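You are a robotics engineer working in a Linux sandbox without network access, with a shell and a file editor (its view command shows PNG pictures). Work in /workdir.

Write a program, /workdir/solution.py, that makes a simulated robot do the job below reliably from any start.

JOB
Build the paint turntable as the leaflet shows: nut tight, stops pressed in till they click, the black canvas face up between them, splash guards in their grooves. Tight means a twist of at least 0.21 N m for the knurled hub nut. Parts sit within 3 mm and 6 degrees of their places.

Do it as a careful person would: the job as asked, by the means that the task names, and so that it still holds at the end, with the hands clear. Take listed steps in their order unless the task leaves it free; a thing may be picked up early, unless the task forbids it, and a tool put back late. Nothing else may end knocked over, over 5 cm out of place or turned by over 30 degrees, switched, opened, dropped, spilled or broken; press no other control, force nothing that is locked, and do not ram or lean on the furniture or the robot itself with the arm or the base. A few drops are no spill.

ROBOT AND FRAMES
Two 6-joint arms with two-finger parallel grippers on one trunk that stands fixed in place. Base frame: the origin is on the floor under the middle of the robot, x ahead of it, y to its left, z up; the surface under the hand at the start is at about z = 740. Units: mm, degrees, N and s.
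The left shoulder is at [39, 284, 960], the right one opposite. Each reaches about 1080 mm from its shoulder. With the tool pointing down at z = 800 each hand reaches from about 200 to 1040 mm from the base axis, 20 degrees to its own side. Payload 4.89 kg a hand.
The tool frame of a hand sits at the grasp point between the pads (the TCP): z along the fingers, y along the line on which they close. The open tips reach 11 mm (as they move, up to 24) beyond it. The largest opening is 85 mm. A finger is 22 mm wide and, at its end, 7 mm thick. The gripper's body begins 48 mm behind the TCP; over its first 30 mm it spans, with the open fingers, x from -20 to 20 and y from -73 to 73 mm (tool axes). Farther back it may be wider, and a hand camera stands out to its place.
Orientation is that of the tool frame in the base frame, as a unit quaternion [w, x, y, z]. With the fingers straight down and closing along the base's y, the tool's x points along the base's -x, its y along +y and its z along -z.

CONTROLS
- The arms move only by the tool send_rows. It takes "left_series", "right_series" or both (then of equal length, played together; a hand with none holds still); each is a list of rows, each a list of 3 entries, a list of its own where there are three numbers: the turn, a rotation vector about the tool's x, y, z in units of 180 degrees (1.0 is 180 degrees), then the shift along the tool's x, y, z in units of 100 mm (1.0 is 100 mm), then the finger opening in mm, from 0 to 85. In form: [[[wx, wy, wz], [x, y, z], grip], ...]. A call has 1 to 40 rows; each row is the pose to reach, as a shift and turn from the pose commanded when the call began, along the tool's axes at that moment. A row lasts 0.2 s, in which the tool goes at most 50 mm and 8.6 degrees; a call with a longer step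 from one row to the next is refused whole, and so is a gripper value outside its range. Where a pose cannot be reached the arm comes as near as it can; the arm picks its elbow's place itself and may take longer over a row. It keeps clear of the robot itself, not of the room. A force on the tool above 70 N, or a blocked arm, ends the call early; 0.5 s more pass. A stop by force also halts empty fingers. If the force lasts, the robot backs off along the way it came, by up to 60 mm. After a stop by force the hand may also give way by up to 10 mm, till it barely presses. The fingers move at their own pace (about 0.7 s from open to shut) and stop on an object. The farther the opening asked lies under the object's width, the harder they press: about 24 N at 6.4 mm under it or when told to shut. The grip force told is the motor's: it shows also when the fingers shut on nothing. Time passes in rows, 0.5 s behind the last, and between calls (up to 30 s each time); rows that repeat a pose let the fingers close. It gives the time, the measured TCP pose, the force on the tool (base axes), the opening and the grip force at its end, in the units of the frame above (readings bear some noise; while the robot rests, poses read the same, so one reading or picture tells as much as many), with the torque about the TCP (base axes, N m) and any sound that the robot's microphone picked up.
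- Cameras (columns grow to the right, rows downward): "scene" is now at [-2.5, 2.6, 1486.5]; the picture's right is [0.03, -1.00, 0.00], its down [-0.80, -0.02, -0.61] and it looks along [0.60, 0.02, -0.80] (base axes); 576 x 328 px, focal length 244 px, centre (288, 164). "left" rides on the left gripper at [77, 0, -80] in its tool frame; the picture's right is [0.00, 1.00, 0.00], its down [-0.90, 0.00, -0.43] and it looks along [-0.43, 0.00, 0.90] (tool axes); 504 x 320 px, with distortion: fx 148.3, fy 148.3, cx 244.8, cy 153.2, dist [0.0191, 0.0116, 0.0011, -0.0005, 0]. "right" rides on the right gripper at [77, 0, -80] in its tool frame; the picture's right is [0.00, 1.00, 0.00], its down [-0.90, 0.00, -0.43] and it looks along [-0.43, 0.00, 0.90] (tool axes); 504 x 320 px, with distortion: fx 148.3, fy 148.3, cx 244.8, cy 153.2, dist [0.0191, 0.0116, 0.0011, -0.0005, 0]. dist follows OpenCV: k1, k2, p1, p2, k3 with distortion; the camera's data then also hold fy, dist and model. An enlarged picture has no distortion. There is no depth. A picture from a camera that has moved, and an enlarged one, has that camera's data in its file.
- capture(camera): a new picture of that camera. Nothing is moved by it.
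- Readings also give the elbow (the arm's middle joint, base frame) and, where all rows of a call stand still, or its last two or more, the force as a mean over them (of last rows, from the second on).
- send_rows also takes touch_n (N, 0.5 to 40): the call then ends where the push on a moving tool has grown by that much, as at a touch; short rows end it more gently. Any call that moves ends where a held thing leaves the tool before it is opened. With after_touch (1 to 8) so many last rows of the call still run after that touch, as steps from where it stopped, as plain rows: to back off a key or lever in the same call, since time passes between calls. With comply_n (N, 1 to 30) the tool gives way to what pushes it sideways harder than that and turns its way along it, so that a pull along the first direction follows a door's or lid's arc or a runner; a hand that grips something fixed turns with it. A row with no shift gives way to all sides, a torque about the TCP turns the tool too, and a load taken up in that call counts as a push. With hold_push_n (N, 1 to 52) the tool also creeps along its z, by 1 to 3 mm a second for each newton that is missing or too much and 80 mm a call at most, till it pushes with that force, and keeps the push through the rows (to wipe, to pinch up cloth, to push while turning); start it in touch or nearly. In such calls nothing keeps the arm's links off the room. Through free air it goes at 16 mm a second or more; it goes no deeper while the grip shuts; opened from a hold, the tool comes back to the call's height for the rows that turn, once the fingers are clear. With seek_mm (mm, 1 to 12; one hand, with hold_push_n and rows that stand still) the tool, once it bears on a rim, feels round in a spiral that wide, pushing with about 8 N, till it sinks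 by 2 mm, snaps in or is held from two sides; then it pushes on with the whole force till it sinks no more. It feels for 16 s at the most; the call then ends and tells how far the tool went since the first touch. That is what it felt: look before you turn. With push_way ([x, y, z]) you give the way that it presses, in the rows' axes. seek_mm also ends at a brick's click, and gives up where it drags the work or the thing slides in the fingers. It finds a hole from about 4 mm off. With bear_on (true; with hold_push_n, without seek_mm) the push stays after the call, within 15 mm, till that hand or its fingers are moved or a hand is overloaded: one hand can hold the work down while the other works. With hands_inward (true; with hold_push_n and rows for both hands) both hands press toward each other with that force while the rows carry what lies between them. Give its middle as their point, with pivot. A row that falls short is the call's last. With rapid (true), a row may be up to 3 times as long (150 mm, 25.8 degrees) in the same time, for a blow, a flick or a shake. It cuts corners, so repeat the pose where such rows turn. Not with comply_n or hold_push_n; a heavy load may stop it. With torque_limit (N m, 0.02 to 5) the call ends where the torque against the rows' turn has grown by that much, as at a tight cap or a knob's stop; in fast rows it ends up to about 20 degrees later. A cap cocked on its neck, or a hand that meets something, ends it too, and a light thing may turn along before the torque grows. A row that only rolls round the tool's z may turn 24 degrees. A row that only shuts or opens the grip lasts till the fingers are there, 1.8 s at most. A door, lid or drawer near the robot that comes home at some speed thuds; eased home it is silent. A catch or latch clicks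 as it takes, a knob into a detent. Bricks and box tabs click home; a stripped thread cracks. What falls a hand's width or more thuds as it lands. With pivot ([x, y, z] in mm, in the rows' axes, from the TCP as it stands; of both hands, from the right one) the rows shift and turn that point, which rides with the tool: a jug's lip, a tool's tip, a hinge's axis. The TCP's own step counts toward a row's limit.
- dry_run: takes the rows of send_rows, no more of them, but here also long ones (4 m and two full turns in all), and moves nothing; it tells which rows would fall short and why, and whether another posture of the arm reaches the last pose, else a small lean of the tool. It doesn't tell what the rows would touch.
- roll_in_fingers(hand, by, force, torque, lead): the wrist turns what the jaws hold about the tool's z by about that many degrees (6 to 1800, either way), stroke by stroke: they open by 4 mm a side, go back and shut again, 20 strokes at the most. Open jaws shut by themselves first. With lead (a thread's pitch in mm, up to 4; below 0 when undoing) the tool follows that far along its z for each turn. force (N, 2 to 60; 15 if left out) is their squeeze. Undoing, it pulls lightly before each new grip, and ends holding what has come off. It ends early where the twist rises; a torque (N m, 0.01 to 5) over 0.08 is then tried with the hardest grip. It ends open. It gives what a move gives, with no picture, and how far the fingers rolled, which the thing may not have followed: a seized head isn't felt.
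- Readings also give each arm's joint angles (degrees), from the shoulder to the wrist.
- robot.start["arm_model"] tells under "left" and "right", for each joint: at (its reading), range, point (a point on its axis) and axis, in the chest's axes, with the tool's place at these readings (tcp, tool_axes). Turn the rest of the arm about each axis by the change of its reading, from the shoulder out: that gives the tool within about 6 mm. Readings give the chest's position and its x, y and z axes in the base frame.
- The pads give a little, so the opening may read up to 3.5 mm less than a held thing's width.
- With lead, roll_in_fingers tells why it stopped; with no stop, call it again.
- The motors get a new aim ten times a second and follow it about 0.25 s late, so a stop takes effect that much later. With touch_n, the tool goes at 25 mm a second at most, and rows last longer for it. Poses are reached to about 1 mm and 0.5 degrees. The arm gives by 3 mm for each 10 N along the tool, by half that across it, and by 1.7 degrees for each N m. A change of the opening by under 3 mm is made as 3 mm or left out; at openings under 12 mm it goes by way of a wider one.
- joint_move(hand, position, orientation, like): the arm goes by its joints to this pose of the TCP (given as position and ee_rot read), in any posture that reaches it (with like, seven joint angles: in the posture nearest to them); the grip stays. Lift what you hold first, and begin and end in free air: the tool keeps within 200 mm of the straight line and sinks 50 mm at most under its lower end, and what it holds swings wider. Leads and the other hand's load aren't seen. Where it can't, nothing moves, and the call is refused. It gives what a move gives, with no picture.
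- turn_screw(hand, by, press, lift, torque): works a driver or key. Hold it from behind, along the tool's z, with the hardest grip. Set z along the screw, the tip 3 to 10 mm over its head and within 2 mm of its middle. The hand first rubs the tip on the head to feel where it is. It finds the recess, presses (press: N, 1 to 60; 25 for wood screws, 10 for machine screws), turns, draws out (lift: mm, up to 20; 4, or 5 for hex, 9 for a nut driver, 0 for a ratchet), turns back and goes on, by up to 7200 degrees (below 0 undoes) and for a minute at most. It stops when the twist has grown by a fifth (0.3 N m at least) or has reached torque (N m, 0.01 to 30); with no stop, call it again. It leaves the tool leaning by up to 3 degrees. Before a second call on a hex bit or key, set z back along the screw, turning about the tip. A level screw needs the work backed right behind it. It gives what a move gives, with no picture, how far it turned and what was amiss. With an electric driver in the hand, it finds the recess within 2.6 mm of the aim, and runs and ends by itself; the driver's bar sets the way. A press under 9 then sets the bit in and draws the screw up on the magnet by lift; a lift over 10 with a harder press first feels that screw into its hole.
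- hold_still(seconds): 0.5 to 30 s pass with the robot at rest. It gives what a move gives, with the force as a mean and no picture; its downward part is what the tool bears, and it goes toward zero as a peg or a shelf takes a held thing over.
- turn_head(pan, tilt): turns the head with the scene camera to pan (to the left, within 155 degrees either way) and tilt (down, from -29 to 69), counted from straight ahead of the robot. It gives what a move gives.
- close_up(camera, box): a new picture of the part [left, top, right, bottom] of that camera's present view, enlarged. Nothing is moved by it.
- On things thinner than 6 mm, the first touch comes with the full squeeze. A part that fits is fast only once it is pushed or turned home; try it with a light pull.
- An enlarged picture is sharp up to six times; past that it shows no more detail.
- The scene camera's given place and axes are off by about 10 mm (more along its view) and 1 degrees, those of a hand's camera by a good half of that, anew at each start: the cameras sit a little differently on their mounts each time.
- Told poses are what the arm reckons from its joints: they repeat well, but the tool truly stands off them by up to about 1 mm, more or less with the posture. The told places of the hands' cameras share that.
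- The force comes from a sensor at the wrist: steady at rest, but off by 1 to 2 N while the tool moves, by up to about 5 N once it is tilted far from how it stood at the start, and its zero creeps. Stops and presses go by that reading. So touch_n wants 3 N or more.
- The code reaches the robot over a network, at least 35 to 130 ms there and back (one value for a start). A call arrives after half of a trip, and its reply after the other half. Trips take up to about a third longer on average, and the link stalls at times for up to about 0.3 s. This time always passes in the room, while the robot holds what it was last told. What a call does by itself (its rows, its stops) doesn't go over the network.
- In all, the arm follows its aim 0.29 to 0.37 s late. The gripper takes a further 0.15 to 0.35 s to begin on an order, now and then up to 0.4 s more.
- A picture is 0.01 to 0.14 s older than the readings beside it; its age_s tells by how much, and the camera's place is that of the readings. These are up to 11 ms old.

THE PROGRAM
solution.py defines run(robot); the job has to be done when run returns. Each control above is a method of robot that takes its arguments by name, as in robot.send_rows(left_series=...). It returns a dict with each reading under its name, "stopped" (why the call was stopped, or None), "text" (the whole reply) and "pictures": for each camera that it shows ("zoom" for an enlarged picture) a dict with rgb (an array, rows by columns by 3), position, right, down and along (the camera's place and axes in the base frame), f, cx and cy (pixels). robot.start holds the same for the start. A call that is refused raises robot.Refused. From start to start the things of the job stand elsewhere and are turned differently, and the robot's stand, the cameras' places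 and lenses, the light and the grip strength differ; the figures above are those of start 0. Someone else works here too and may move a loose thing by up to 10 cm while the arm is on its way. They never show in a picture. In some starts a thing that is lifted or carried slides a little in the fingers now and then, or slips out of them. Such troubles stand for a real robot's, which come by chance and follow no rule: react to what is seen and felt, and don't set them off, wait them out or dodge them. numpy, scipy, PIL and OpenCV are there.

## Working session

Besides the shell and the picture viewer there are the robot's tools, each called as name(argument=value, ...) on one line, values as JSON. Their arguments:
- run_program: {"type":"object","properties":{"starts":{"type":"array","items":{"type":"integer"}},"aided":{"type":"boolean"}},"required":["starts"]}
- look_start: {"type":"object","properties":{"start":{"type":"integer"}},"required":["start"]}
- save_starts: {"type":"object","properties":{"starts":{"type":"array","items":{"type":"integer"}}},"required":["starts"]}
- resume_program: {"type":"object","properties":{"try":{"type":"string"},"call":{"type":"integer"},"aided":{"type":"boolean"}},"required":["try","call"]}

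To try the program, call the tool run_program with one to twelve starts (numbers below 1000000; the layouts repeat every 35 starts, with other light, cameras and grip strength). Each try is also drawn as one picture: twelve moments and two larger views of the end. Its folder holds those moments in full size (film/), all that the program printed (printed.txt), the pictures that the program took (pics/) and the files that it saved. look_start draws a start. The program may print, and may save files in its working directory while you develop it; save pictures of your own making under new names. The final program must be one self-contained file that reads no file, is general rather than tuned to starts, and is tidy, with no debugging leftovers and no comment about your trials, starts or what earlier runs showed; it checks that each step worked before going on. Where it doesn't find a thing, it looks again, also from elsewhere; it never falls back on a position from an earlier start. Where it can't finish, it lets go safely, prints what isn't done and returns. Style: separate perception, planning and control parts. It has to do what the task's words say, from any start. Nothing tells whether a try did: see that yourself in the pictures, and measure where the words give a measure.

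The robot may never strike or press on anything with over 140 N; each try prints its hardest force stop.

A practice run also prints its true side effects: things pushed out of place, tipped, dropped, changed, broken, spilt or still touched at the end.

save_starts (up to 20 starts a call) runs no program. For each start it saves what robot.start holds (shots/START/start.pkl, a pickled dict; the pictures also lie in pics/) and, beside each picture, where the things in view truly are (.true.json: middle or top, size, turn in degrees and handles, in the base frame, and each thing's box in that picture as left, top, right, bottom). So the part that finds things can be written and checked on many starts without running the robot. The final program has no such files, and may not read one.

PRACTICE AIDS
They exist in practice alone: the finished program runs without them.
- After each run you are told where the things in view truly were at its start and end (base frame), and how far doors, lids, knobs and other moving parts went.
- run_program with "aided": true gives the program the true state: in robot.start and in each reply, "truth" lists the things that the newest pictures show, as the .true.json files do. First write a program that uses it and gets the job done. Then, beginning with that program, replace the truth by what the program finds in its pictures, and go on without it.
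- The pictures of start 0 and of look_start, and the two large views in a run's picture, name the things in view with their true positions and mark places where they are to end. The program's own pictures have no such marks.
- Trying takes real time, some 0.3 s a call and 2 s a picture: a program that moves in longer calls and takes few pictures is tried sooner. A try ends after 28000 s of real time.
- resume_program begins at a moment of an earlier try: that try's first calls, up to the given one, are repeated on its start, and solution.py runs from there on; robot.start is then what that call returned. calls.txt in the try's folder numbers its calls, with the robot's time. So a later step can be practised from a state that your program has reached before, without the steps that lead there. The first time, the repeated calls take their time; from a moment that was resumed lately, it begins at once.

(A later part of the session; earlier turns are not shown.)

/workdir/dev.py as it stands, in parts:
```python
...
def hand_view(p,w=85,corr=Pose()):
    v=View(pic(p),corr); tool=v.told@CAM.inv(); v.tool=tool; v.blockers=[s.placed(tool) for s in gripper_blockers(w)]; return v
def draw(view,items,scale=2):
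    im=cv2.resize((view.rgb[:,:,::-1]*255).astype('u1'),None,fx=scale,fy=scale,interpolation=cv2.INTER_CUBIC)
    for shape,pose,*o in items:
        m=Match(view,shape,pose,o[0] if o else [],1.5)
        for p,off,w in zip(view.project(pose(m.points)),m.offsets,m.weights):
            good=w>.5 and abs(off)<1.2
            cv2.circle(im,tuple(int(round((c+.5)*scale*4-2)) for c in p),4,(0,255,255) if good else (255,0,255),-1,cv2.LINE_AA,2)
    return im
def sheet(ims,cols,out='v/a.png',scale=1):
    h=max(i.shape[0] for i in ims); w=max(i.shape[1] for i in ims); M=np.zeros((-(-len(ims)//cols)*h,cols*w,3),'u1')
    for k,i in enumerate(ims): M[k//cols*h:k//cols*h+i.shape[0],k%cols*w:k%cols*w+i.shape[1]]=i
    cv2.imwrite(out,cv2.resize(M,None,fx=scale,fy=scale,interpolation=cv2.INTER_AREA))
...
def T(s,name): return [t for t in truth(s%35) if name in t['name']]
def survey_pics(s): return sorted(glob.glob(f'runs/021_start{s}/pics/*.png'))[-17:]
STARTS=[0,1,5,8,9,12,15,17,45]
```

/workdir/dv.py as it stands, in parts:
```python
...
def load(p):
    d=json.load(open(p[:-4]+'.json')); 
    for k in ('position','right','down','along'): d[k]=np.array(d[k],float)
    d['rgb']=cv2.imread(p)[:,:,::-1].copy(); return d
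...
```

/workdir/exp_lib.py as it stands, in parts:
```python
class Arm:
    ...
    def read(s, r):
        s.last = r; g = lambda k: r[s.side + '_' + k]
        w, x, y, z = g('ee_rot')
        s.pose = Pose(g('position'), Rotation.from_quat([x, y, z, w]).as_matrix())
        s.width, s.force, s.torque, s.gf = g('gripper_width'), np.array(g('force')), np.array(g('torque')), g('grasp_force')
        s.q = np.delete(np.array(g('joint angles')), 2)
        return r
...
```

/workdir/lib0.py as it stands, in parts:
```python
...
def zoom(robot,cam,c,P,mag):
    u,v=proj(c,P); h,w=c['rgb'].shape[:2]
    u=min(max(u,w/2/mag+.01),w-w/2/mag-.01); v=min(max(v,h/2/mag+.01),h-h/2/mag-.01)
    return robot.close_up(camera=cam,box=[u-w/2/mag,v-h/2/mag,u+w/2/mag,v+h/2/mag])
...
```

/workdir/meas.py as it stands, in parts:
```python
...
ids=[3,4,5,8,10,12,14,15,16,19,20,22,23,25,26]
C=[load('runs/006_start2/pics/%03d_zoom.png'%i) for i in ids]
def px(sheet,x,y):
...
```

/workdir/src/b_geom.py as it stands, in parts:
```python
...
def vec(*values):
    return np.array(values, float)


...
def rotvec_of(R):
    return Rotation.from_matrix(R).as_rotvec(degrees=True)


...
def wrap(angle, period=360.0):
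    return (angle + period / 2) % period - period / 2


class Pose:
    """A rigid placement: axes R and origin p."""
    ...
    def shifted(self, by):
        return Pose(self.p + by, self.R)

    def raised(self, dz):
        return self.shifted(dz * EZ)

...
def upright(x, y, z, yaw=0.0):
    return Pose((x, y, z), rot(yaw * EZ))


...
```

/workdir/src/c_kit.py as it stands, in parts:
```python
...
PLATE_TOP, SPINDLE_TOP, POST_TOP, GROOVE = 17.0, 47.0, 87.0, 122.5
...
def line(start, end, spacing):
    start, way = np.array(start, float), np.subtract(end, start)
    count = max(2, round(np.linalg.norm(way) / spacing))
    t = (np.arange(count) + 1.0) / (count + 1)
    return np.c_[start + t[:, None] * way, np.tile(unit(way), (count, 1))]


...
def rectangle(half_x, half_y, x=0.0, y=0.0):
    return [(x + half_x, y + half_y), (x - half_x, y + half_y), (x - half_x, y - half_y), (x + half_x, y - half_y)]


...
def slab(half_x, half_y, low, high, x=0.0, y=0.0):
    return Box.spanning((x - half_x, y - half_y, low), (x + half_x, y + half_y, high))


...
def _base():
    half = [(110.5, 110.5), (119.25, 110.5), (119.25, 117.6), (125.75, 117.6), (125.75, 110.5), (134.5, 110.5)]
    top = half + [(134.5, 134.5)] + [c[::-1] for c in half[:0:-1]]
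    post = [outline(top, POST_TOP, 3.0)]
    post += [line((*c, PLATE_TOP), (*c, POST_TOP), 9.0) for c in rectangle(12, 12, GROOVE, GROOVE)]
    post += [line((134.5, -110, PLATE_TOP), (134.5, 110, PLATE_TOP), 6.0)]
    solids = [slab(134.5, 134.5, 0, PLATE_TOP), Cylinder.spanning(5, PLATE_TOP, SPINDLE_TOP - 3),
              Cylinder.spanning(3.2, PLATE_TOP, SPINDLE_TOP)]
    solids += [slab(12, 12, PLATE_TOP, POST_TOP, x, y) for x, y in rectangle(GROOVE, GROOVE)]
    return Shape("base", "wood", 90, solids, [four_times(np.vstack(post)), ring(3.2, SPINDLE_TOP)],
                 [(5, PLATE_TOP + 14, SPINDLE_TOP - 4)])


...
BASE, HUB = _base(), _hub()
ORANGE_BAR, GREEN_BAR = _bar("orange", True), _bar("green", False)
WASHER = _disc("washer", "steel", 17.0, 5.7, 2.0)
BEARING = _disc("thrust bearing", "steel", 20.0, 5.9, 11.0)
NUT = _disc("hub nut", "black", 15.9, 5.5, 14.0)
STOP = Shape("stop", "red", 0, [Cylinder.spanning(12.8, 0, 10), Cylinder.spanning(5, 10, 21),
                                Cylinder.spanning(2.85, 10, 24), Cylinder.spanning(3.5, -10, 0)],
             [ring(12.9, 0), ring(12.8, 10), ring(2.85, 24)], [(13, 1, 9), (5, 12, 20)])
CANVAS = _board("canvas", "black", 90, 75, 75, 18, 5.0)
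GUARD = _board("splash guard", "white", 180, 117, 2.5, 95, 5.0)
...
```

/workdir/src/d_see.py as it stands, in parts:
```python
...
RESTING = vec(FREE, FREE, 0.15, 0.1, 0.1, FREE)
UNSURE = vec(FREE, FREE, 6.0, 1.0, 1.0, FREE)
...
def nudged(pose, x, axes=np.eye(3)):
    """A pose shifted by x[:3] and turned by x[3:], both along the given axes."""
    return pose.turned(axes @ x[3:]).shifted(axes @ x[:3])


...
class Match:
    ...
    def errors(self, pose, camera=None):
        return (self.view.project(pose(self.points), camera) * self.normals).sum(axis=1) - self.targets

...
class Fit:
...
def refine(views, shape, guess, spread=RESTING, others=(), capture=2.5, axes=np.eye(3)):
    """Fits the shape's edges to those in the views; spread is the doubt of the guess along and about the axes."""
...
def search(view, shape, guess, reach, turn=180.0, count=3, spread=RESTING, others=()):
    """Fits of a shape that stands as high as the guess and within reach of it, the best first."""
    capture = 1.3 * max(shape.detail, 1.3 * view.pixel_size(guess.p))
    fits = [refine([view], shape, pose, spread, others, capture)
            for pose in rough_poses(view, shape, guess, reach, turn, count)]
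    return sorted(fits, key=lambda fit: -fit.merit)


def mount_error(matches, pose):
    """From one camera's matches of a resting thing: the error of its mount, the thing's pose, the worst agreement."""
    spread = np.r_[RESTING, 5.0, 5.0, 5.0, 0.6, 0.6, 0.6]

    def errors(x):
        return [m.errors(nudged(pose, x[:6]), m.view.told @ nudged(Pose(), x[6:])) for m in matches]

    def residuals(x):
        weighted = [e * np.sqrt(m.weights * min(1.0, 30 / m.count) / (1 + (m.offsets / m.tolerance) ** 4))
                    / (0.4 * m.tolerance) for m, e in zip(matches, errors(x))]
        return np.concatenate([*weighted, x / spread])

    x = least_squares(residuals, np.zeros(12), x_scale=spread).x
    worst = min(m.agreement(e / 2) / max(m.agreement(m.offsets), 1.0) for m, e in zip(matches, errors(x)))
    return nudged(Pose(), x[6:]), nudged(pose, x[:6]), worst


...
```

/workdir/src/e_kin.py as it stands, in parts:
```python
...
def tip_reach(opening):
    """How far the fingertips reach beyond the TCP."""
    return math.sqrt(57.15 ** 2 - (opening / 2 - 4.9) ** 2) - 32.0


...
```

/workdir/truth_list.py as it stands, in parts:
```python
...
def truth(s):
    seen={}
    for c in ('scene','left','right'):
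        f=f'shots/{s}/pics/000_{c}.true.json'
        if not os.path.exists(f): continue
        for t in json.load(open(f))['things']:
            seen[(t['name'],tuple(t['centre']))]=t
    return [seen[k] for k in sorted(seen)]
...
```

View /workdir/v/a.png

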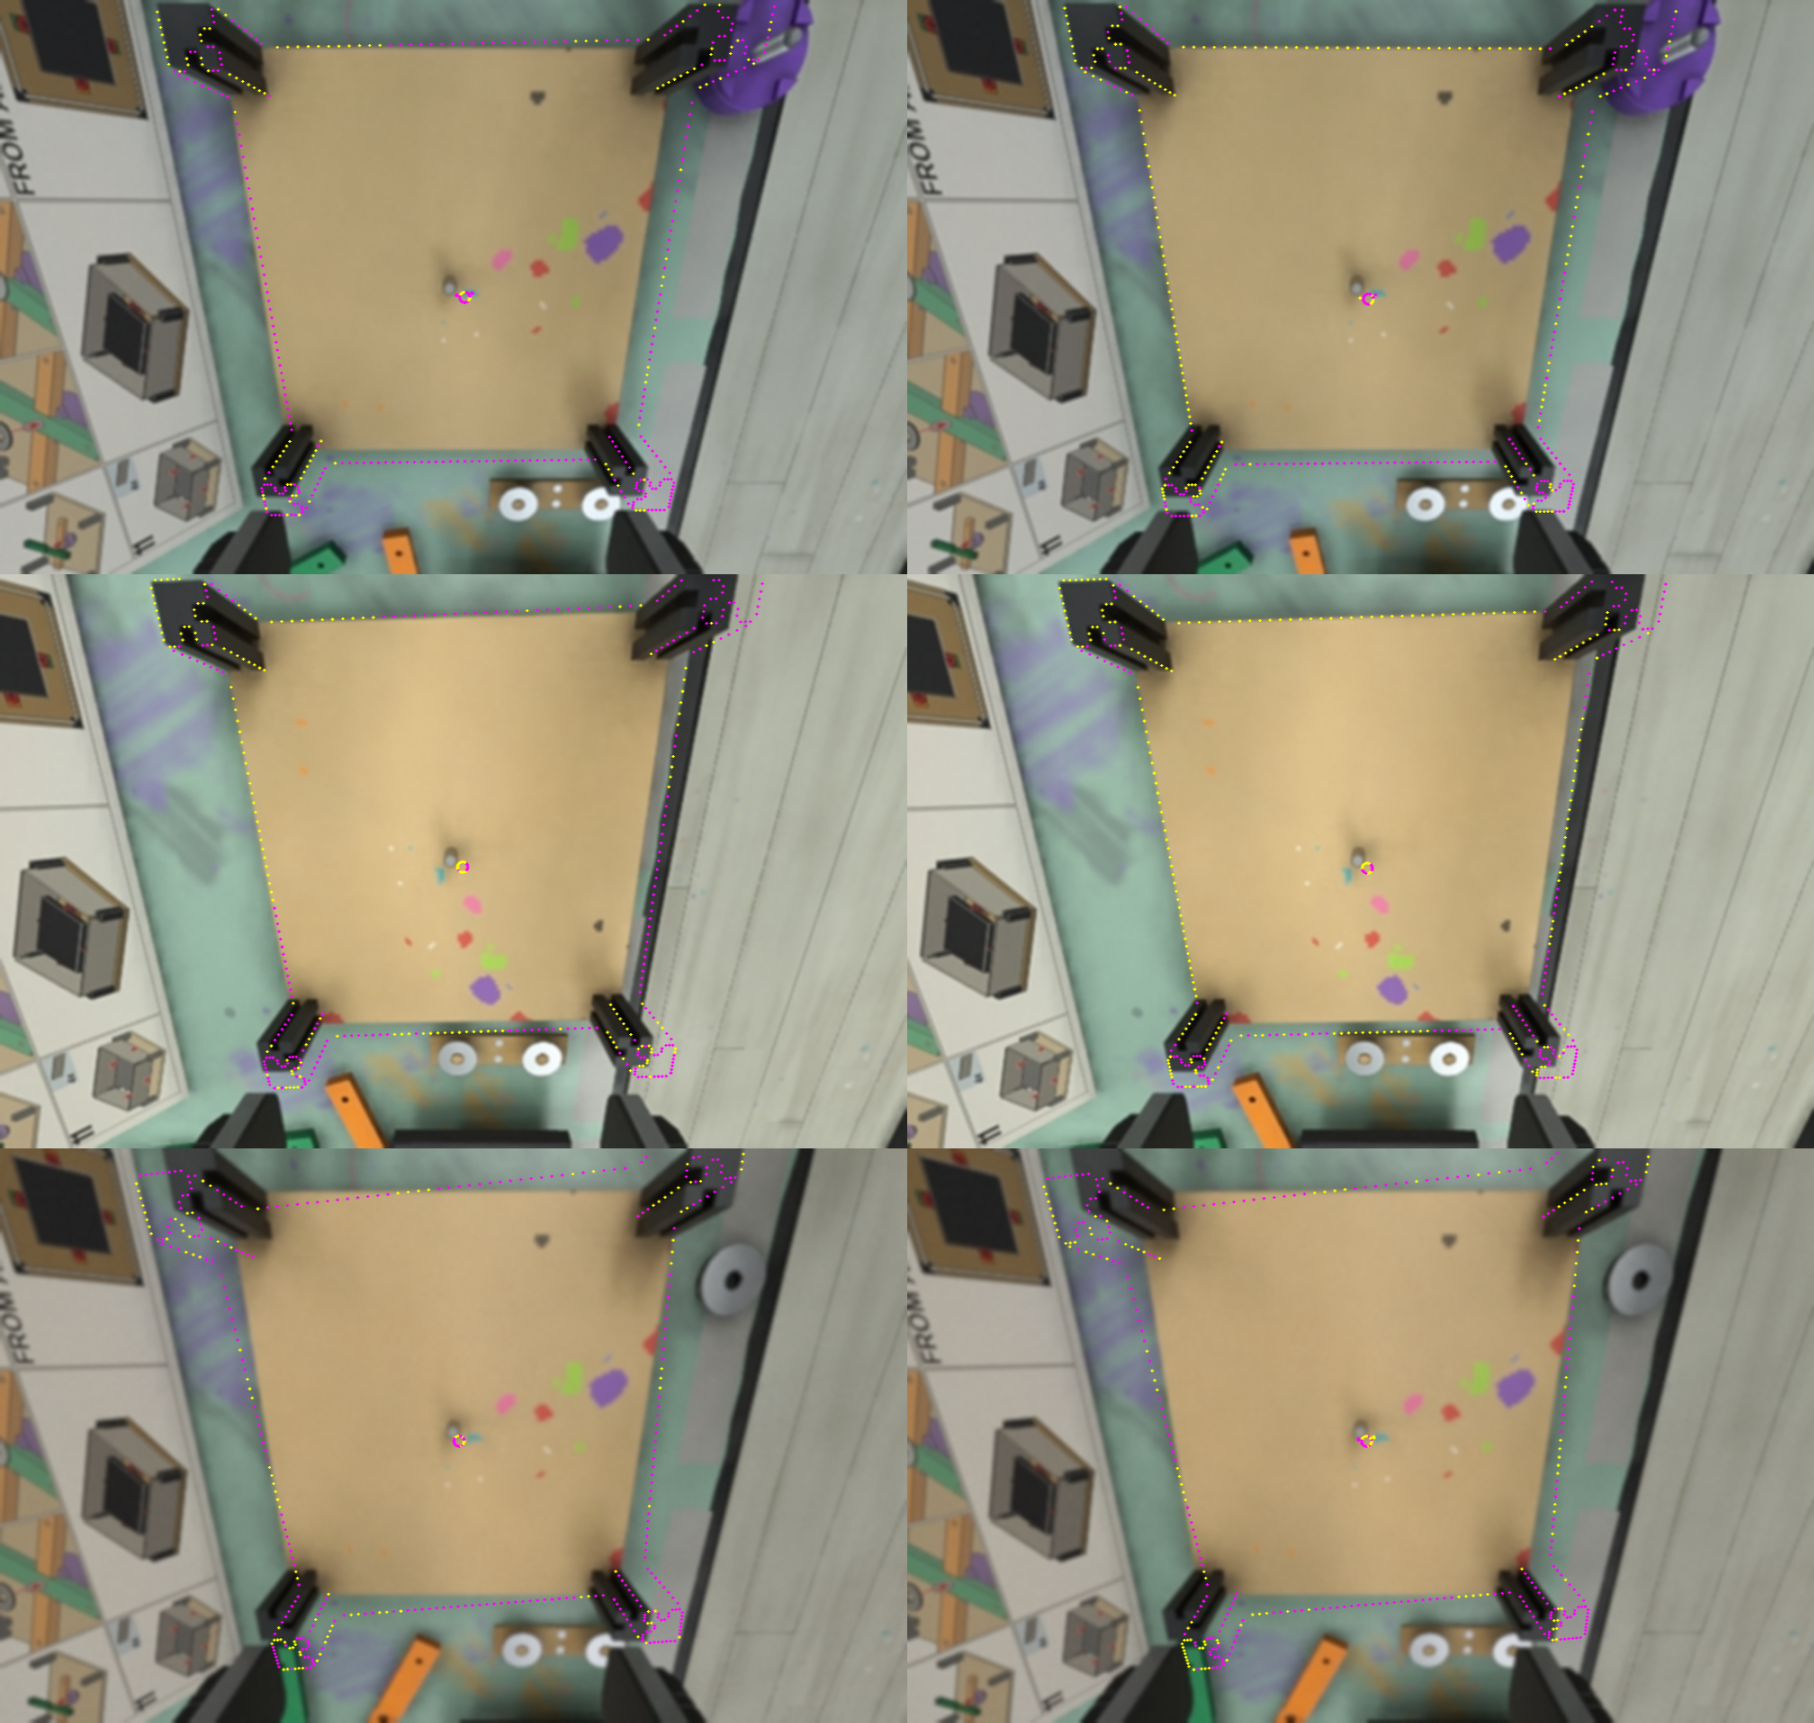

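```bash
cd /workdir && python - <<'EOF'
from truth_list import truth
import os,collections
print(truth(0)[0])
D=collections.defaultdict(lambda: collections.defaultdict(set))
for s in sorted(int(x) for x in os.listdir('shots')):
    for t in truth(s):
        D[t['name']][(tuple(t['size']),tuple(t['foot_top_z']))].add(s)
for n in D:
    print(n)
    for k,v in sorted(D[n].items()): print('   ',k,sorted(v))
EOF
```

```text
{'name': 'black primed canvas', 'centre': [1025.0, 20.0, 789.0], 'size': [150.0, 150.0, 18.0], 'yaw': 180.0, 'tilt': 0, 'foot_top_z': [780.0, 798.0], 'box': [299, 227, 351, 259]}
black primed canvas
    ((150.0, 150.0, 18.0), (780.0, 798.0)) [0, 1, 2, 3, 5, 6, 7, 8, 9, 10, 11, 12, 13, 14, 15, 16, 17, 18, 19]
canvas stop
    ((26.0, 26.0, 34.0), (744.0, 778.0)) [0, 1, 2, 3, 5, 6, 7, 8, 9, 10, 11, 12, 13, 14, 15, 16, 17, 18, 19]
green cross arm
    ((200.0, 24.0, 14.0), (740.0, 754.0)) [0, 1, 2, 3, 5, 6, 7, 8, 9, 10, 11, 12, 13, 14, 15, 16, 17, 18, 19]
knurled hub nut
    ((32.0, 32.0, 14.0), (740.0, 754.0)) [0, 1, 2, 3, 5, 6, 7, 8, 9, 10, 11, 12, 13, 14, 15, 16, 17, 18, 19]
orange cross arm
    ((200.0, 24.0, 14.0), (740.0, 754.0)) [0, 1, 2, 3, 5, 6, 7, 8, 9, 10, 11, 12, 13, 14, 15, 16, 17, 18, 19]
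splash guard
    ((234.0, 5.0, 95.0), (746.0, 841.0)) [0, 1, 2, 3, 5, 6, 7, 8, 9, 10, 11, 12, 13, 14, 15, 16, 17, 18, 19]
thrust bearing
    ((40.0, 40.0, 11.0), (740.0, 751.0)) [0, 1, 2, 3, 5, 6, 7, 8, 9, 10, 11, 12, 13, 14, 15, 16, 17, 18, 19]
turntable base
    ((269.0, 269.0, 87.0), (740.0, 827.0)) [0, 1, 2, 3, 5, 6, 7, 8, 9, 10, 11, 12, 13, 14, 15, 16, 17, 18, 19]
turntable hub
    ((56.0, 56.0, 57.0), (740.0, 797.0)) [0, 1, 2, 3, 5, 6, 7, 8, 9, 10, 11, 12, 13, 14, 15, 16, 17, 18, 19]
wide washer
    ((34.0, 34.0, 2.0), (758.0, 760.0)) [0, 1, 2, 3, 5, 6, 7, 8, 9, 10, 11, 12, 13, 14, 15, 16, 17, 18, 19]
```

```bash
cd /workdir && python - <<'EOF'
s=open('/workdir/src/d_see.py').read()
s=s.replace("spread = np.r_[RESTING, 5.0, 5.0, 5.0, 0.6, 0.6, 0.6]","spread = np.r_[RESTING, 5.0, 5.0, 12.0, 0.6, 0.6, 0.6]")
s=s.replace("min(1.0, 30 / m.count) /","min(1.0, 30 / max(m.count, 1)) /")
open('/workdir/src/d_see.py','w').write(s)
EOF
cat > t1.py <<'EOF'
exec(open('dev.py').read())
import pickle
out={}
for s in STARTS:
    P=survey_pics(s); b=T(s,'turntable base')[0]; B=upright(*b['centre'][:2],740,wrap(b['yaw'],90))
    G=B.shifted(vec(15,-12,0))
    for side,ids in (('left',[5,8,9,10,11]),('right',[12,13,14,15,16])):
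        V=[hand_view(P[i]) for i in ids]; t0=time.time()
        F=[max((f for dz in (-24,-16,-8,0,8,16,24) for f in search(v,BASE,G.raised(dz),45,6,1,UNSURE)),key=lambda f:f.merit) for v in V[:2]]
        c,pose,w=mount_error([x.matches[0] for x in F],upright(*F[0].pose.p[:2],740,F[0].pose.yaw))
        for v in V: v.camera=v.told@c
        F2=[refine([v],BASE,pose,vec(5,5,.5,.01,.01,.01),capture=2.5) for v in V[2:]]
        M=[x.matches[0] for x in F+F2]
        c2,pose2,w2=mount_error(M,pose)
        out[s,side]=(c2.p,c2.R,pose2.p,pose2.R)
        rms=[np.sqrt(np.average(np.clip(m.errors(pose2,m.view.told@c2),-2,2)**2,weights=m.weights*(abs(m.offsets)<1))) for m in M]
        # focal test
        f0=[v.f for v in V]
        def res(x):
            for v,f in zip(V,f0): v.f=f*(1+x[12]/100); v.centre=v.c0+x[13:15]
            return np.concatenate([m.errors(nudged(pose2,x[:6]),m.view.told@nudged(c2,x[6:12]))*np.sqrt(m.weights*min(1,30/m.count)*(abs(m.offsets)<1))/(.4*m.tolerance) for m in M]+[x[:6]/RESTING,x[6:12]/vec(5,5,12,.6,.6,.6),x[12:13]/5,x[13:]/.001])
        for v in V: v.c0=v.centre
        x=least_squares(res,np.zeros(15)).x
        print(s,side[0],[round(x.support,2) for x in F+F2],c2.p,rotvec_of(c2.R),pose2.p-B.p,'%.2f %.2f'%(wrap(pose2.yaw,90),w2),np.array(rms),'df%% %.2f'%x[12],'%.1fs'%(time.time()-t0))
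pickle.dump(out,open('cal.pkl','wb'))
EOF
python t1.py
```

```text
0 l [0.89, 0.88, 0.92, 1.0, 0.94] [ 4.15 -3.81  3.62] [-0.61 -0.48  0.33] [ 0.29 -1.55  0.  ] -2.77 1.00 [0.4  0.4  0.32 0.36 0.38] df% -0.66 2.5s
0 r [0.91, 0.9, 1.0, 1.0, 0.94] [-2.32 -4.35 -4.29] [ 0.57  0.84 -0.25] [0.72 0.16 0.  ] -2.06 0.94 [0.45 0.47 0.76 0.95 0.59] df% -0.91 2.7s
1 l [0.87, 0.87, 1.0, 1.0, 1.0] [ 2.86  3.16 -7.5 ] [-0.09  0.63 -0.46] [-0.22  0.31 -0.03] -1.45 0.99 [0.39 0.41 0.33 0.57 0.42] df% -0.69 2.7s
1 r [0.88, 0.87, 1.0, 1.0, 1.0] [ 1.14  2.22 -0.12] [-0.15 -0.32 -0.75] [ 0.5  -0.05 -0.01] -1.72 1.00 [0.42 0.4  0.24 0.38 0.33] df% -0.49 2.6s
5 l [0.88, 0.88, 1.0, 1.0, 1.0] [-1.19 -4.89  3.21] [-0.25  0.17 -0.66] [-0.18 -0.29  0.01] 0.22 1.00 [0.45 0.41 0.19 0.32 0.27] df% -0.62 2.7s
5 r [0.86, 0.86, 1.0, 1.0, 1.0] [ 2.85  5.08 -1.2 ] [ 0.85 -0.76 -0.39] [ 0.46 -0.91 -0.02] -0.50 1.00 [0.45 0.46 0.26 0.44 0.28] df% -0.59 2.6s
8 l [0.89, 0.85, 0.91, 1.0, 1.0] [ 2.12 -2.86 -1.85] [ 0.54  0.02 -0.04] [ 0.12 -0.48 -0.  ] -0.26 1.00 [0.4  0.41 0.25 0.22 0.23] df% -0.61 2.7s
8 r [0.87, 0.84, 1.0, 1.0, 1.0] [ 3.37 -0.73  3.64] [-0.51  0.03  0.06] [0.62 0.19 0.04] -0.30 0.99 [0.36 0.39 0.54 0.56 0.46] df% -0.41 2.5s
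9 l [0.86, 0.85, 1.0, 1.0, 1.0] [-7.48  2.23 -1.03] [ 0.19 -0.3  -0.71] [-0.12  0.19 -0.01] 0.57 1.00 [0.41 0.48 0.36 0.38 0.31] df% -0.52 2.6s
9 r [0.87, 0.86, 1.0, 1.0, 1.0] [1.23 0.13 2.58] [ 0.37  0.18 -0.02] [-1.78 -0.73  0.  ] 0.05 1.00 [0.42 0.41 0.14 0.29 0.23] df% -0.52 2.5s
12 l [0.91, 0.88, 0.94, 1.0, 1.0] [ -0.07   3.04 -17.53] [ 0.43  0.44 -0.43] [ 0.94 -1.    0.06] 0.66 0.90 [0.38 0.43 1.05 1.05 0.98] df% -0.96 2.8s
12 r [0.85, 0.84, 1.0, 1.0, 1.0] [ 2.23  3.27 -3.1 ] [-0.14 -0.69 -0.28] [-0.06 -0.81  0.  ] -0.01 1.00 [0.4  0.42 0.42 0.44 0.38] df% -0.26 2.6s
15 l [0.9, 0.87, 0.99, 1.0, 1.0] [  4.47  -1.14 -15.38] [-0.36 -0.68  0.17] [-0.03  0.31 -0.02] 0.71 0.98 [0.37 0.41 0.61 0.67 0.57] df% -0.78 2.6s
15 r [0.86, 0.86, 0.97, 1.0, 0.98] [-2.2  -3.72  0.69] [-0.66  0.52  0.22] [-1.45  0.77 -0.  ] 1.46 1.00 [0.41 0.43 0.27 0.21 0.2 ] df% -0.90 2.6s
17 l [0.88, 0.88, 1.0, 1.0, 1.0] [ 1.68 -1.82 -2.25] [ 0.26 -0.49 -0.19] [-0.13 -0.31  0.  ] 0.23 1.00 [0.4  0.39 0.3  0.29 0.32] df% -0.60 2.6s
17 r [0.84, 0.81, 1.0, 0.99, 0.95] [ 1.33 -3.37 -3.76] [0.   0.08 1.11] [ 0.54  1.09 -0.03] -0.91 0.98 [0.4  0.45 0.62 0.73 0.52] df% -0.76 2.6s
45 l [0.85, 0.85, 0.98, 0.99, 0.99] [  3.56   6.29 -14.71] [ 0.45 -0.38 -0.57] [ 1.13  0.39 -0.02] 0.41 1.01 [0.44 0.43 0.3  0.28 0.24] df% -0.68 2.7s
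45 r [0.83, 0.78, 1.0, 1.0, 0.99] [3.08 2.74 5.06] [0.08 0.86 0.72] [ 1.29  0.42 -0.01] -0.14 1.00 [0.43 0.44 0.17 0.24 0.27] df% -0.63 2.3s
```

```bash
cd /workdir && cat > t3.py <<'EOF'
exec(open('dev.py').read())
import pickle
cal=pickle.load(open('cal.pkl','rb')); X=[]
for s in STARTS:
    P=survey_pics(s)
    for side,ids in (('left',[5,8,9,10,11]),('right',[12,13,14,15,16])):
        a,b,c,d=cal[s,side]; c2,pose2=Pose(a,b),Pose(c,d)
        V=[hand_view(P[i],85,c2) for i in ids]
        M=[refine([v],BASE,pose2,vec(5,5,.5,.01,.01,.01),capture=1).matches[0] for v in V]
        P0=[m.points.copy() for m in M]
        def res(x):
            out=[]
            for m,p in zip(M,P0):
                q=p.copy(); r=np.hypot(p[:,0],p[:,1]); mx=np.abs(p[:,:2]).max(1)
                plate=(abs(p[:,2]-17)<.01); ringp=r<3.5; bar=(r>4)&(r<6); outer=(mx>134.4)&~plate
                q[plate,:2]*=1+x[12]/134.5; q[ringp,:2]*=1+x[13]/3.2; q[bar,:2]*=1+x[14]/5
                o=np.abs(p[:,:2])>134.4; q[:,:2]+=np.sign(p[:,:2])*o*outer[:,None]*x[15]
                o=abs(np.abs(p[:,:2])-110.5)<.01; q[:,:2]+=np.sign(p[:,:2])*o*(~plate)[:,None]*x[16]
                q[plate,2]+=x[17]
                m.points=q
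                out.append(m.errors(nudged(pose2,x[:6]),m.view.told@nudged(c2,x[6:12]))*np.sqrt(m.weights*min(1,30/m.count)*(abs(m.offsets)<1.2))/(.4*m.tolerance))
            return np.concatenate(out+[x[:6]/RESTING,x[6:12]/vec(5,5,12,.6,.6,.6),x[12:]/vec(2,2,2,2,2,.001)])
        x=least_squares(res,np.zeros(18)).x; X.append(x); print(s,side[0],x[6:9],x[12:])
print(np.mean(X,0)[12:],np.std(X,0)[12:])
EOF
python t3.py
```

```text
0 l [0.8  0.16 0.72] [-0.5  -0.   -0.02 -0.34  0.06 -0.  ]
0 r [-0.53  0.11  0.54] [-0.56  0.   -0.01 -0.12  0.12 -0.  ]
1 l [-0.64  0.07  0.78] [-0.53  0.01 -0.03 -0.31  0.09  0.  ]
1 r [-0.34  0.13  1.06] [-0.7  -0.01 -0.02 -0.33 -0.04 -0.  ]
5 l [-0.6   0.18  0.96] [-0.61 -0.02 -0.02 -0.3  -0.02 -0.  ]
5 r [0.16 0.05 0.94] [-0.57 -0.01 -0.03 -0.35  0.02 -0.  ]
8 l [-0.05  0.14  0.96] [-0.66 -0.02 -0.03 -0.27 -0.   -0.  ]
8 r [0.04 0.13 0.79] [-0.48 -0.01 -0.02 -0.38  0.08 -0.  ]
9 l [-0.45  0.1   0.81] [-0.44  0.   -0.04 -0.35  0.09 -0.  ]
9 r [-0.06  0.08  0.88] [-0.56 -0.02 -0.02 -0.29  0.06 -0.  ]
12 l [-0.37  0.07  0.39] [-0.42  0.   -0.01 -0.08  0.22 -0.  ]
12 r [0.14 0.08 0.63] [-0.29 -0.   -0.03 -0.38  0.22 -0.  ]
15 l [0.91 0.09 0.68] [-0.55  0.   -0.01 -0.18  0.06 -0.  ]
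15 r [-0.16  0.11  0.91] [-0.63  0.01 -0.01 -0.44 -0.01 -0.  ]
17 l [-0.08  0.16  0.99] [-0.66 -0.02 -0.03 -0.31 -0.06 -0.  ]
17 r [0.84 0.11 0.71] [-0.44  0.02 -0.02 -0.51  0.17 -0.  ]
45 l [-0.13  0.03  0.56] [-0.35  0.01 -0.04 -0.28  0.28 -0.  ]
45 r [-0.11  0.08  0.55] [-0.35  0.01 -0.03 -0.36  0.28 -0.  ]
[-0.52 -0.   -0.02 -0.31  0.09 -0.  ] [0.11 0.01 0.01 0.1  0.1  0.  ]
```

```bash
cd /workdir && python - <<'EOF'
s=open('/workdir/src/c_kit.py').read()
s=s.replace('''    half = [(110.5, 110.5), (119.25, 110.5), (119.25, 117.6), (125.75, 117.6), (125.75, 110.5), (134.5, 110.5)]
    top = half + [(134.5, 134.5)] + [c[::-1] for c in half[:0:-1]]''','''    half = [(110.6, 110.6), (119.25, 110.6), (119.25, 117.6), (125.75, 117.6), (125.75, 110.6), (134.2, 110.6)]
    top = half + [(134.2, 134.2)] + [c[::-1] for c in half[:0:-1]]''')
s=s.replace("rectangle(12, 12, GROOVE, GROOVE)]\n    post += [line((134.5, -110, PLATE_TOP), (134.5, 110, PLATE_TOP), 6.0)]","rectangle(11.85, 11.85, GROOVE, GROOVE)]\n    post += [line((134, -110, PLATE_TOP), (134, 110, PLATE_TOP), 6.0)]")
s=s.replace("solids = [slab(134.5, 134.5, 0, PLATE_TOP)","solids = [slab(134, 134, 0, PLATE_TOP)").replace("slab(12, 12, PLATE_TOP, POST_TOP, x, y)","slab(11.8, 11.8, PLATE_TOP, POST_TOP, x, y)")
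open('/workdir/src/c_kit.py','w').write(s)
EOF
python t1.py | cut -c1-130 | head -4
cat > t4.py <<'EOF'
exec(open('dev.py').read())
import pickle
cal=pickle.load(open('cal.pkl','rb'))
KINDS=[(WASHER,'washer',758),(BEARING,'bearing',740),(HUB,'turntable hub',740),(NUT,'nut',740),(STOP,'canvas stop',754),(ORANGE_BAR,'orange',740),(GREEN_BAR,'green',740),(CANVAS,'primed',780),(GUARD,'guard',746)]
for s in [int(a) for a in sys.argv[1:]] or STARTS:
    P=survey_pics(s); a,b,c,d=cal[s,'left']; c2,B=Pose(a,b),Pose(c,d)
    V=[hand_view(P[i],85,c2) for i in (5,6,7)]
    print('start',s,[round(v.brightness,2) for v in V])
    for shape,name,z in KINDS:
        tr=T(s,name); t0=time.time(); good=[];bad=[]
        for v in V:
            c=v.camera; mid=c.p+c.R[:,2]*(740-c.p[2])/c.R[2,2]
            for f in search(v,shape,upright(*mid[:2],z),340,count=6 if shape in(STOP,GUARD) else 3):
                e=min(np.linalg.norm(f.pose.p[:2]-t['centre'][:2]) for t in tr) if tr else 99
                (good if e<5 else bad).append((round(f.merit,2),round(f.support,2),round(f.colour,2),f.count,round(e,1)))
        print('  %-8s'%name[-8:],len(tr),*['%.2f/%.2f/%d(%.1f)'%g[1:] for g in good],' BAD',*['%.2f/%.2f/%d(%.0f)'%g[1:] for g in sorted(bad)[::-1][:2]],'%.1fs'%(time.time()-t0))
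EOF
python t4.py 0 9 12 45
```

```text
0 l [0.93, 0.92, 0.92, 1.0, 0.96] [ 4.23 -3.75  4.28] [-0.58 -0.52  0.4 ] [ 0.26 -1.53  0.  ] -2.84 1.00 [0.28 0.3  0.33 0.4  0.41
0 r [0.94, 0.94, 1.0, 1.0, 0.95] [-2.41 -4.27 -3.71] [ 0.6   0.87 -0.29] [0.72 0.16 0.  ] -2.01 0.94 [0.38 0.43 0.77 0.94 0.59] df
1 l [0.93, 0.92, 1.0, 1.0, 1.0] [ 2.9   3.2  -6.71] [-0.06  0.61 -0.42] [-0.22  0.31 -0.03] -1.47 0.99 [0.3  0.33 0.32 0.56 0.42] 
1 r [0.94, 0.94, 1.0, 1.0, 1.0] [1.36 2.25 0.66] [-0.13 -0.4  -0.58] [ 0.51 -0.03 -0.01] -1.88 1.00 [0.3  0.33 0.23 0.39 0.34] df%
start 0 [0.76, 0.77, 0.77]
  washer   2 0.93/1.00/125(1.5) 0.82/1.00/125(1.2) 0.80/1.00/95(1.6) 0.74/1.00/125(2.1)  BAD 0.54/0.72/129(564) 0.49/1.00/129(487) 3.2s
  bearing  1 0.76/1.00/130(1.3)  BAD 0.50/0.80/146(488) 0.48/0.90/143(490) 3.0s
  able hub 1 0.84/0.99/313(0.8)  BAD 0.49/0.41/124(648) 0.35/0.64/323(13) 1.1s
  nut      1 0.88/0.97/112(1.1)  BAD 0.58/0.93/130(557) 0.56/0.89/130(578) 1.4s
  vas stop 3 0.85/1.00/112(1.2) 0.80/0.97/113(1.2) 0.78/0.99/112(1.2)  BAD 0.92/0.95/112(54) 0.38/0.72/112(7) 0.9s
  orange   1 0.72/0.99/280(1.7)  BAD 0.42/0.76/280(6) 0.26/0.74/281(49) 1.4s
  green    1 0.90/1.00/108(1.1) 0.87/1.00/245(1.7)  BAD 0.62/1.00/155(83) 0.44/0.75/261(52) 1.8s
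  primed   1 0.64/1.00/158(2.5)  BAD 0.29/0.74/158(60) 0.38/0.40/149(686) 3.0s
  guard    4 0.91/0.97/199(1.5) 0.78/0.97/199(1.5) 0.77/0.99/199(1.4) 0.71/1.00/187(1.3)  BAD 0.61/1.00/140(57) 0.53/0.80/184(60) 4.1s
start 9 [0.74, 0.63, 0.67]
  washer   2 0.97/1.00/125(2.2) 0.83/0.99/125(2.8) 0.86/1.00/125(0.9) 0.75/1.00/125(1.9)  BAD 0.57/0.83/125(276) 0.54/1.00/125(541) 2.9s
  bearing  1 0.89/1.00/145(2.3)  BAD 0.47/0.95/146(415) 0.44/0.73/139(284) 2.9s
  able hub 1 0.77/0.97/313(0.9)  BAD 0.39/0.60/281(707) 0.31/0.57/322(15) 1.5s
  nut      1 0.81/0.99/127(1.1)  BAD 0.53/1.00/130(514) 0.51/1.00/130(532) 1.9s
  vas stop 3 0.76/1.00/112(2.6) 0.69/1.00/113(2.4) 0.64/1.00/113(2.5)  BAD 0.76/1.00/113(56) 0.38/0.73/113(54) 0.8s
  orange   1 0.78/0.98/281(1.4)  BAD 0.53/0.77/125(30) 0.39/0.75/280(42) 1.6s
  green    1 0.85/1.00/260(2.8)  BAD 0.43/0.75/260(55) 0.43/0.59/260(82) 1.3s
  primed   1 0.65/1.00/192(3.2)  BAD 0.47/0.46/120(658) 0.35/0.79/184(36) 3.4s
  guard    4 0.96/0.98/201(0.4) 0.84/0.97/199(1.0) 0.78/0.98/199(0.3) 0.74/0.98/199(1.4)  BAD 0.71/0.73/171(54) 0.44/0.91/180(64) 4.2s
start 12 [0.64, 0.59, 0.66]
  washer   2 0.96/1.00/125(1.6) 0.80/0.98/102(2.0) 0.84/1.00/125(1.0) 0.74/1.00/125(1.1)  BAD 0.49/1.00/127(516) 0.43/1.00/125(452) 2.8s
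  bearing  1 0.67/1.00/143(1.6)  BAD 0.56/0.93/115(528) 0.52/0.96/147(536) 3.3s
  able hub 1 0.70/0.90/282(2.4) 0.70/1.00/292(1.8)  BAD 0.40/0.93/307(18) 0.36/0.68/296(14) 2.3s
  nut      1 0.73/1.00/128(3.0)  BAD 0.56/1.00/130(598) 0.56/1.00/130(578) 2.1s
  vas stop 3 0.81/1.00/113(1.2) 0.77/1.00/113(1.6) 0.68/1.00/113(1.9)  BAD 0.70/1.00/113(55) 0.41/0.46/114(12) 0.9s
  orange   1 0.70/0.98/281(1.5)  BAD 0.37/0.62/281(8) 0.36/0.58/278(86) 1.9s
  green    1 0.84/1.00/260(3.1)  BAD 0.48/0.58/260(86) 0.47/0.60/260(79) 1.6s
  primed   1 0.72/1.00/192(1.6)  BAD 0.54/0.43/120(692) 0.44/0.53/122(695) 4.3s
  guard    4 0.94/0.97/201(4.5) 0.75/0.97/199(3.1)  BAD 0.70/0.72/181(56) 0.61/0.88/167(40) 5.0s
start 45 [0.61, 0.56, 0.56]
  washer   2 0.98/1.00/125(2.1) 0.84/1.00/76(2.5) 0.91/1.00/125(0.7) 0.85/1.00/125(0.5)  BAD 0.61/0.94/97(286) 0.46/1.00/126(276) 3.5s
  bearing  1 0.66/1.00/145(0.7) 0.72/1.00/109(1.2)  BAD 0.53/0.90/93(283) 0.48/0.98/145(331) 2.9s
  able hub 1 0.68/0.97/312(1.5)  BAD 0.38/0.65/283(696) 0.35/0.60/308(11) 1.0s
  nut      1 0.78/0.98/127(1.6)  BAD 0.54/1.00/130(560) 0.47/1.00/130(536) 1.3s
  vas stop 3 0.68/1.00/113(0.4) 0.65/1.00/113(0.6) 0.64/1.00/113(0.7)  BAD 0.70/1.00/114(54) 0.35/0.50/113(10) 0.7s
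  orange   1 0.78/1.00/136(4.3) 0.76/1.00/281(1.8)  BAD 0.54/0.68/214(87) 0.53/1.00/155(6) 1.4s
  green    1 0.80/1.00/260(1.3)  BAD 0.47/0.58/244(81) 0.41/0.85/70(14) 1.2s
  primed   1 0.67/1.00/184(1.6)  BAD 0.50/0.44/120(702) 0.36/0.93/192(37) 2.7s
  guard    4 0.85/0.92/199(1.3) 0.78/0.97/199(1.3) 0.76/0.98/199(1.3) 0.62/0.97/199(1.5)  BAD 0.57/0.68/171(65) 0.55/0.74/200(66) 2.9s
```

```bash
cd /workdir && for d in runs/01[0-9]* runs/020*; do echo $d $(ls $d/pics/*.png | xargs -n1 basename | grep zoom | sed 's/_zoom.png//' | tr '\n' ' '); done; cat mont.py; python - <<'EOF'
exec(open('dev.py').read())
fs=sorted(glob.glob('runs/01[23]_start18/pics/*zoom.png'))
ims=[]
for f in fs[:48]:
    i=cv2.imread(f); cv2.putText(i,f[5:8]+'/'+f[-12:-9],(5,30),0,1,(0,0,255),2); ims.append(i)
sheet(ims,6,scale=.6)
EOF
```

```text
runs/010_start2 006 010 015 021 026 031 037 043 049 053 060 067
runs/011_start2 029 035 042 048 055 061 066 072 082 088 093 096 099 106 111 118 121 124
runs/012_start18 006 011 016 022 029 034 039 045 051 056 061 067 078 083 089 092 096 103 108 115 118 122 133 137 143 150
runs/013_start18 009 011 021 029 032 042 050 052 061 083 088 104 109 123 126 134 144 146
runs/014_start18 154 156 159 162 165 168
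runs/015_start18 162 167 170 173 175
runs/016_start18 006 020 027 041 045 059 081 086 104 109 122 135 143 159 170 173 176
runs/017_start18 177 186 190 195 198 215 219 225 230 236 238 241 245 251 256 262 264 267 272 278 282 288 290 294 298
runs/018_start18 300 306 307 312 313 314 318 319 322 327 331 335 339 344 349 353 357 361 367
runs/019_start18 301 308 314 317 320 322 324 326 332
runs/020_start18 333 338 340 343 346 359 367
import sys,cv2,numpy as np
out,cols,scale=sys.argv[1],int(sys.argv[2]),float(sys.argv[3])
ims=[cv2.imread(p) for p in sys.argv[4:]]
h=max(i.shape[0] for i in ims); w=max(i.shape[1] for i in ims)
rows=(len(ims)+cols-1)//cols
M=np.zeros((rows*h,cols*w,3),np.uint8)
for k,i in enumerate(ims): M[k//cols*h:k//cols*h+i.shape[0],k%cols*w:k%cols*w+i.shape[1]]=i
cv2.imwrite(out,cv2.resize(M,None,fx=scale,fy=scale,interpolation=cv2.INTER_CUBIC if scale>=1 else cv2.INTER_AREA))
```

View /workdir/v/a.png

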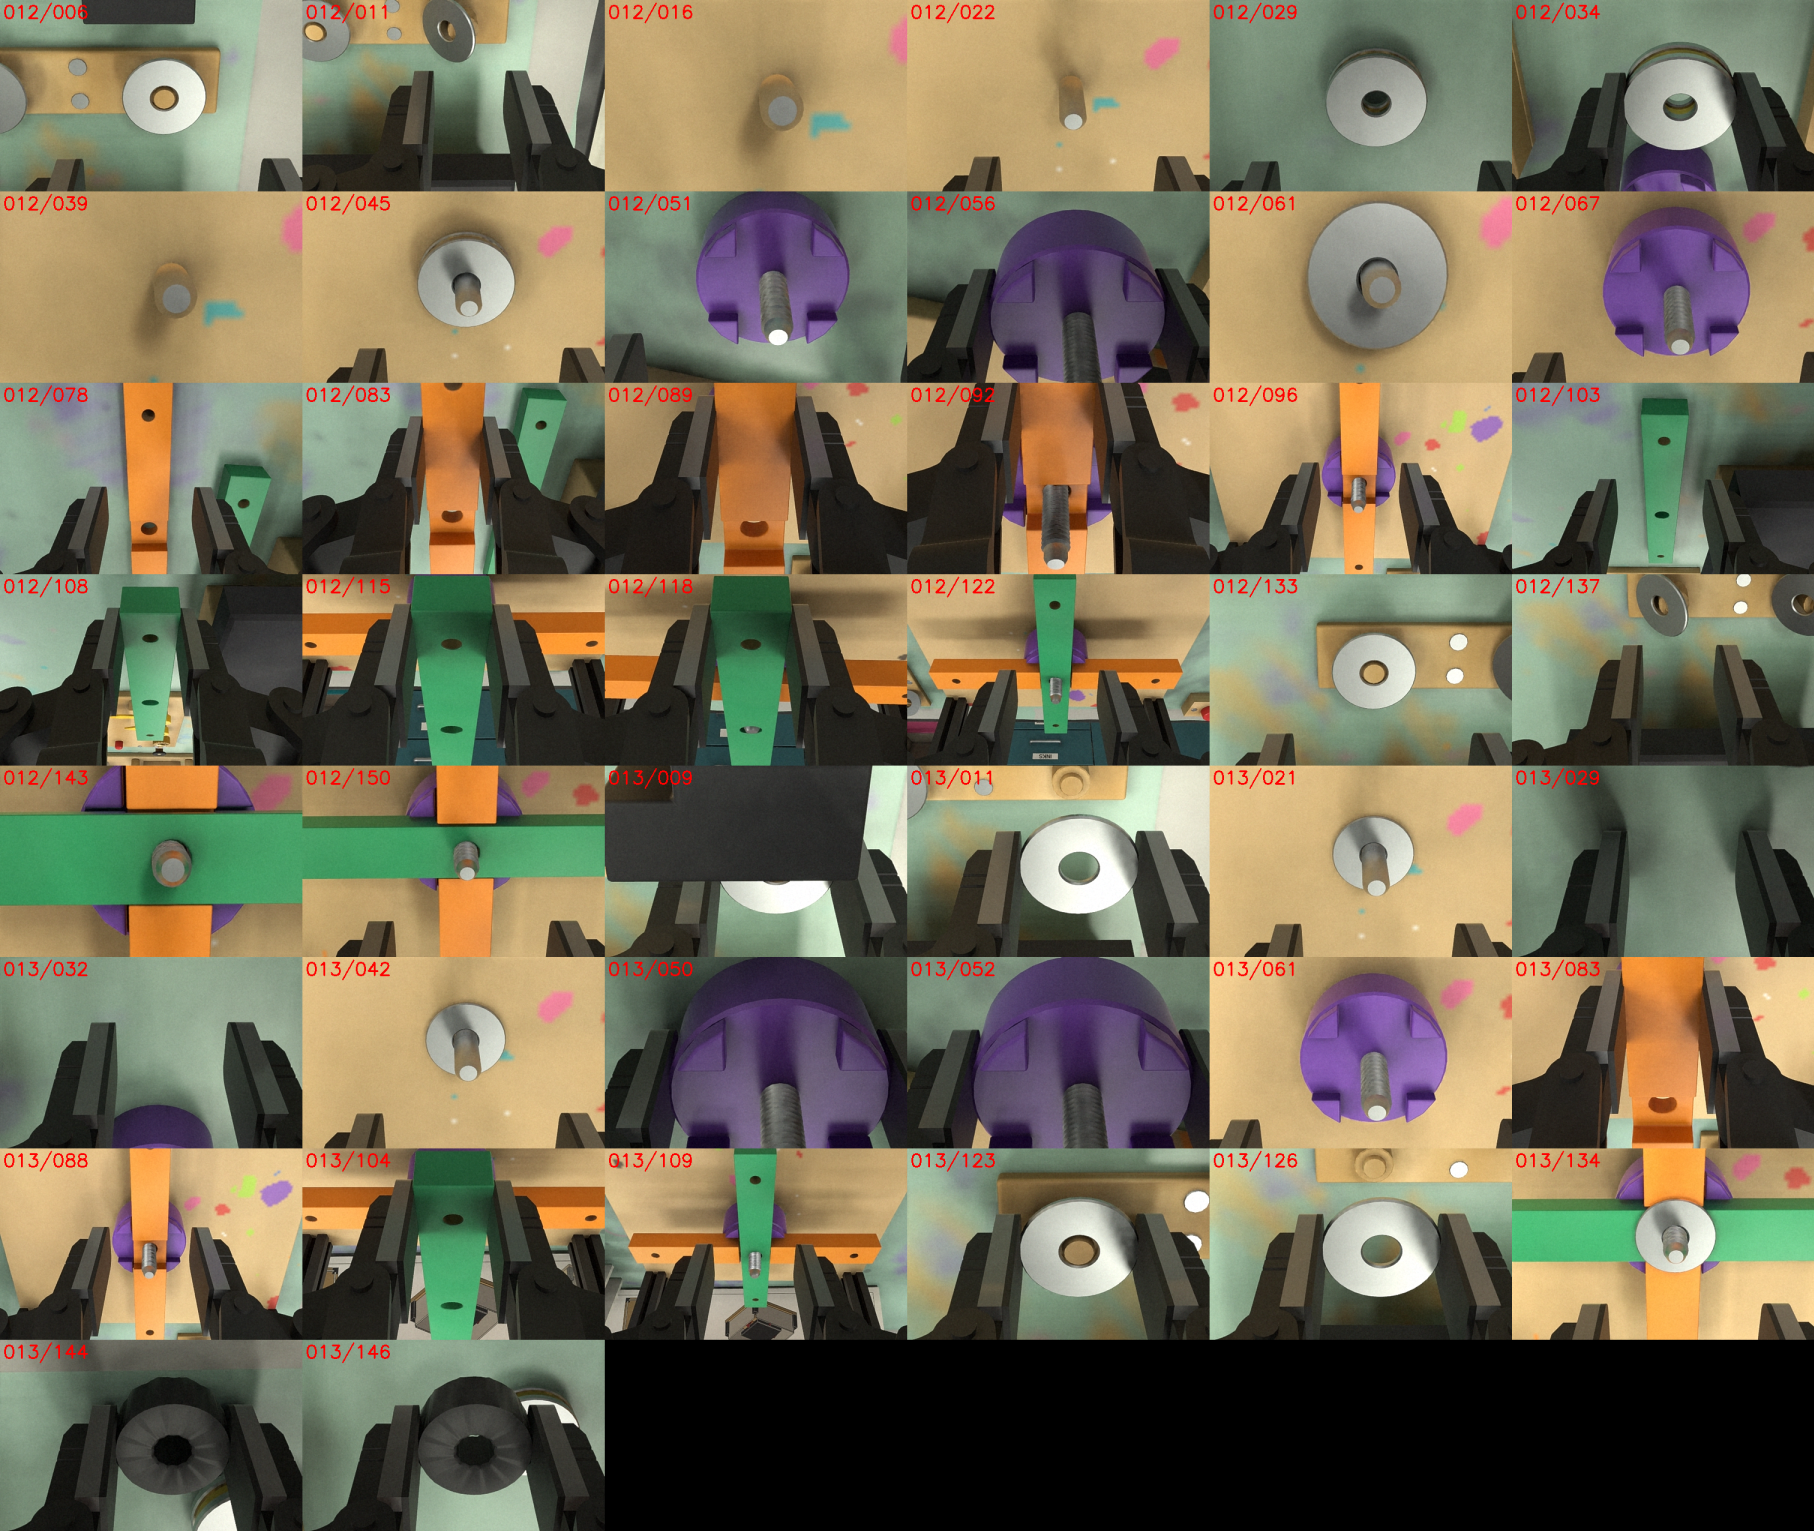

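```bash
cd /workdir && cat > t5.py <<'EOF'
exec(open('dev.py').read())
ims=[]
def Z(r,n,w): return hand_view(f'runs/0{r}_start18/pics/{n:03d}_zoom.png',w)
def ground(v,z):
    c=v.camera; ray=c.R@np.r_[(v.size/2-v.centre)/v.f,1]; return c.p+ray*(z-c.p[2])/ray[2]
for r,n,w,shape,z in [(12,6,46,WASHER,758),(12,29,60,BEARING,740),(12,51,76,HUB,740),(12,67,76,HUB,768),(12,78,38,ORANGE_BAR,740),(12,103,38,GREEN_BAR,740),(13,144,30,NUT,740),(12,34,38,BEARING,None)]:
    v=Z(r,n,w)
    if z is None: z=v.tool.p[2]-tip_reach(38)-2
    g=ground(v,z+shape.height/2)
    f=max((f for dz in (-4,0,4) for f in search(v,shape,upright(*g[:2],z+dz),70 if shape.radius>50 else 30,count=2,spread=UNSURE)),key=lambda f:f.merit)
    print(shape.name,f.pose.p,rotvec_of(f.pose.R),f.support,f.colour)
    im=draw(v,[(shape,f.pose)],2); ims.append(im)
sheet(ims,2,scale=1)
EOF
python t5.py
```

```text
washer [846.59 126.68 749.34] [-0.38  0.06  0.  ] 0.7628970201396023 1.0
thrust bearing [356.34  50.13 731.36] [-0.44 -0.12 -0.  ] 0.8320113053864472 1.0
hub [452.81  47.55 736.96] [-0.1  -0.72 16.41] 0.686546379720586 0.6068953275680542
hub [658.1   -4.86 764.96] [-0.26 -0.84  0.63] 0.6668929915406705 0.9433592557907104
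orange cross arm [941.34 -91.33 744.77] [-0.28 -0.06  3.99] 0.7588864630597918 0.9583333134651184
green cross arm [991.09 -37.68 744.39] [ 0.25 -0.72 -0.84] 0.8344762094734895 0.3726532757282257
hub nut [266.89  48.86 734.18] [-0.38  0.29 -0.  ] 0.7228173734418084 0.23156459629535675
thrust bearing [354.36  49.91 786.37] [-0.49  1.46 -0.  ] 0.832864729250222 1.0
```

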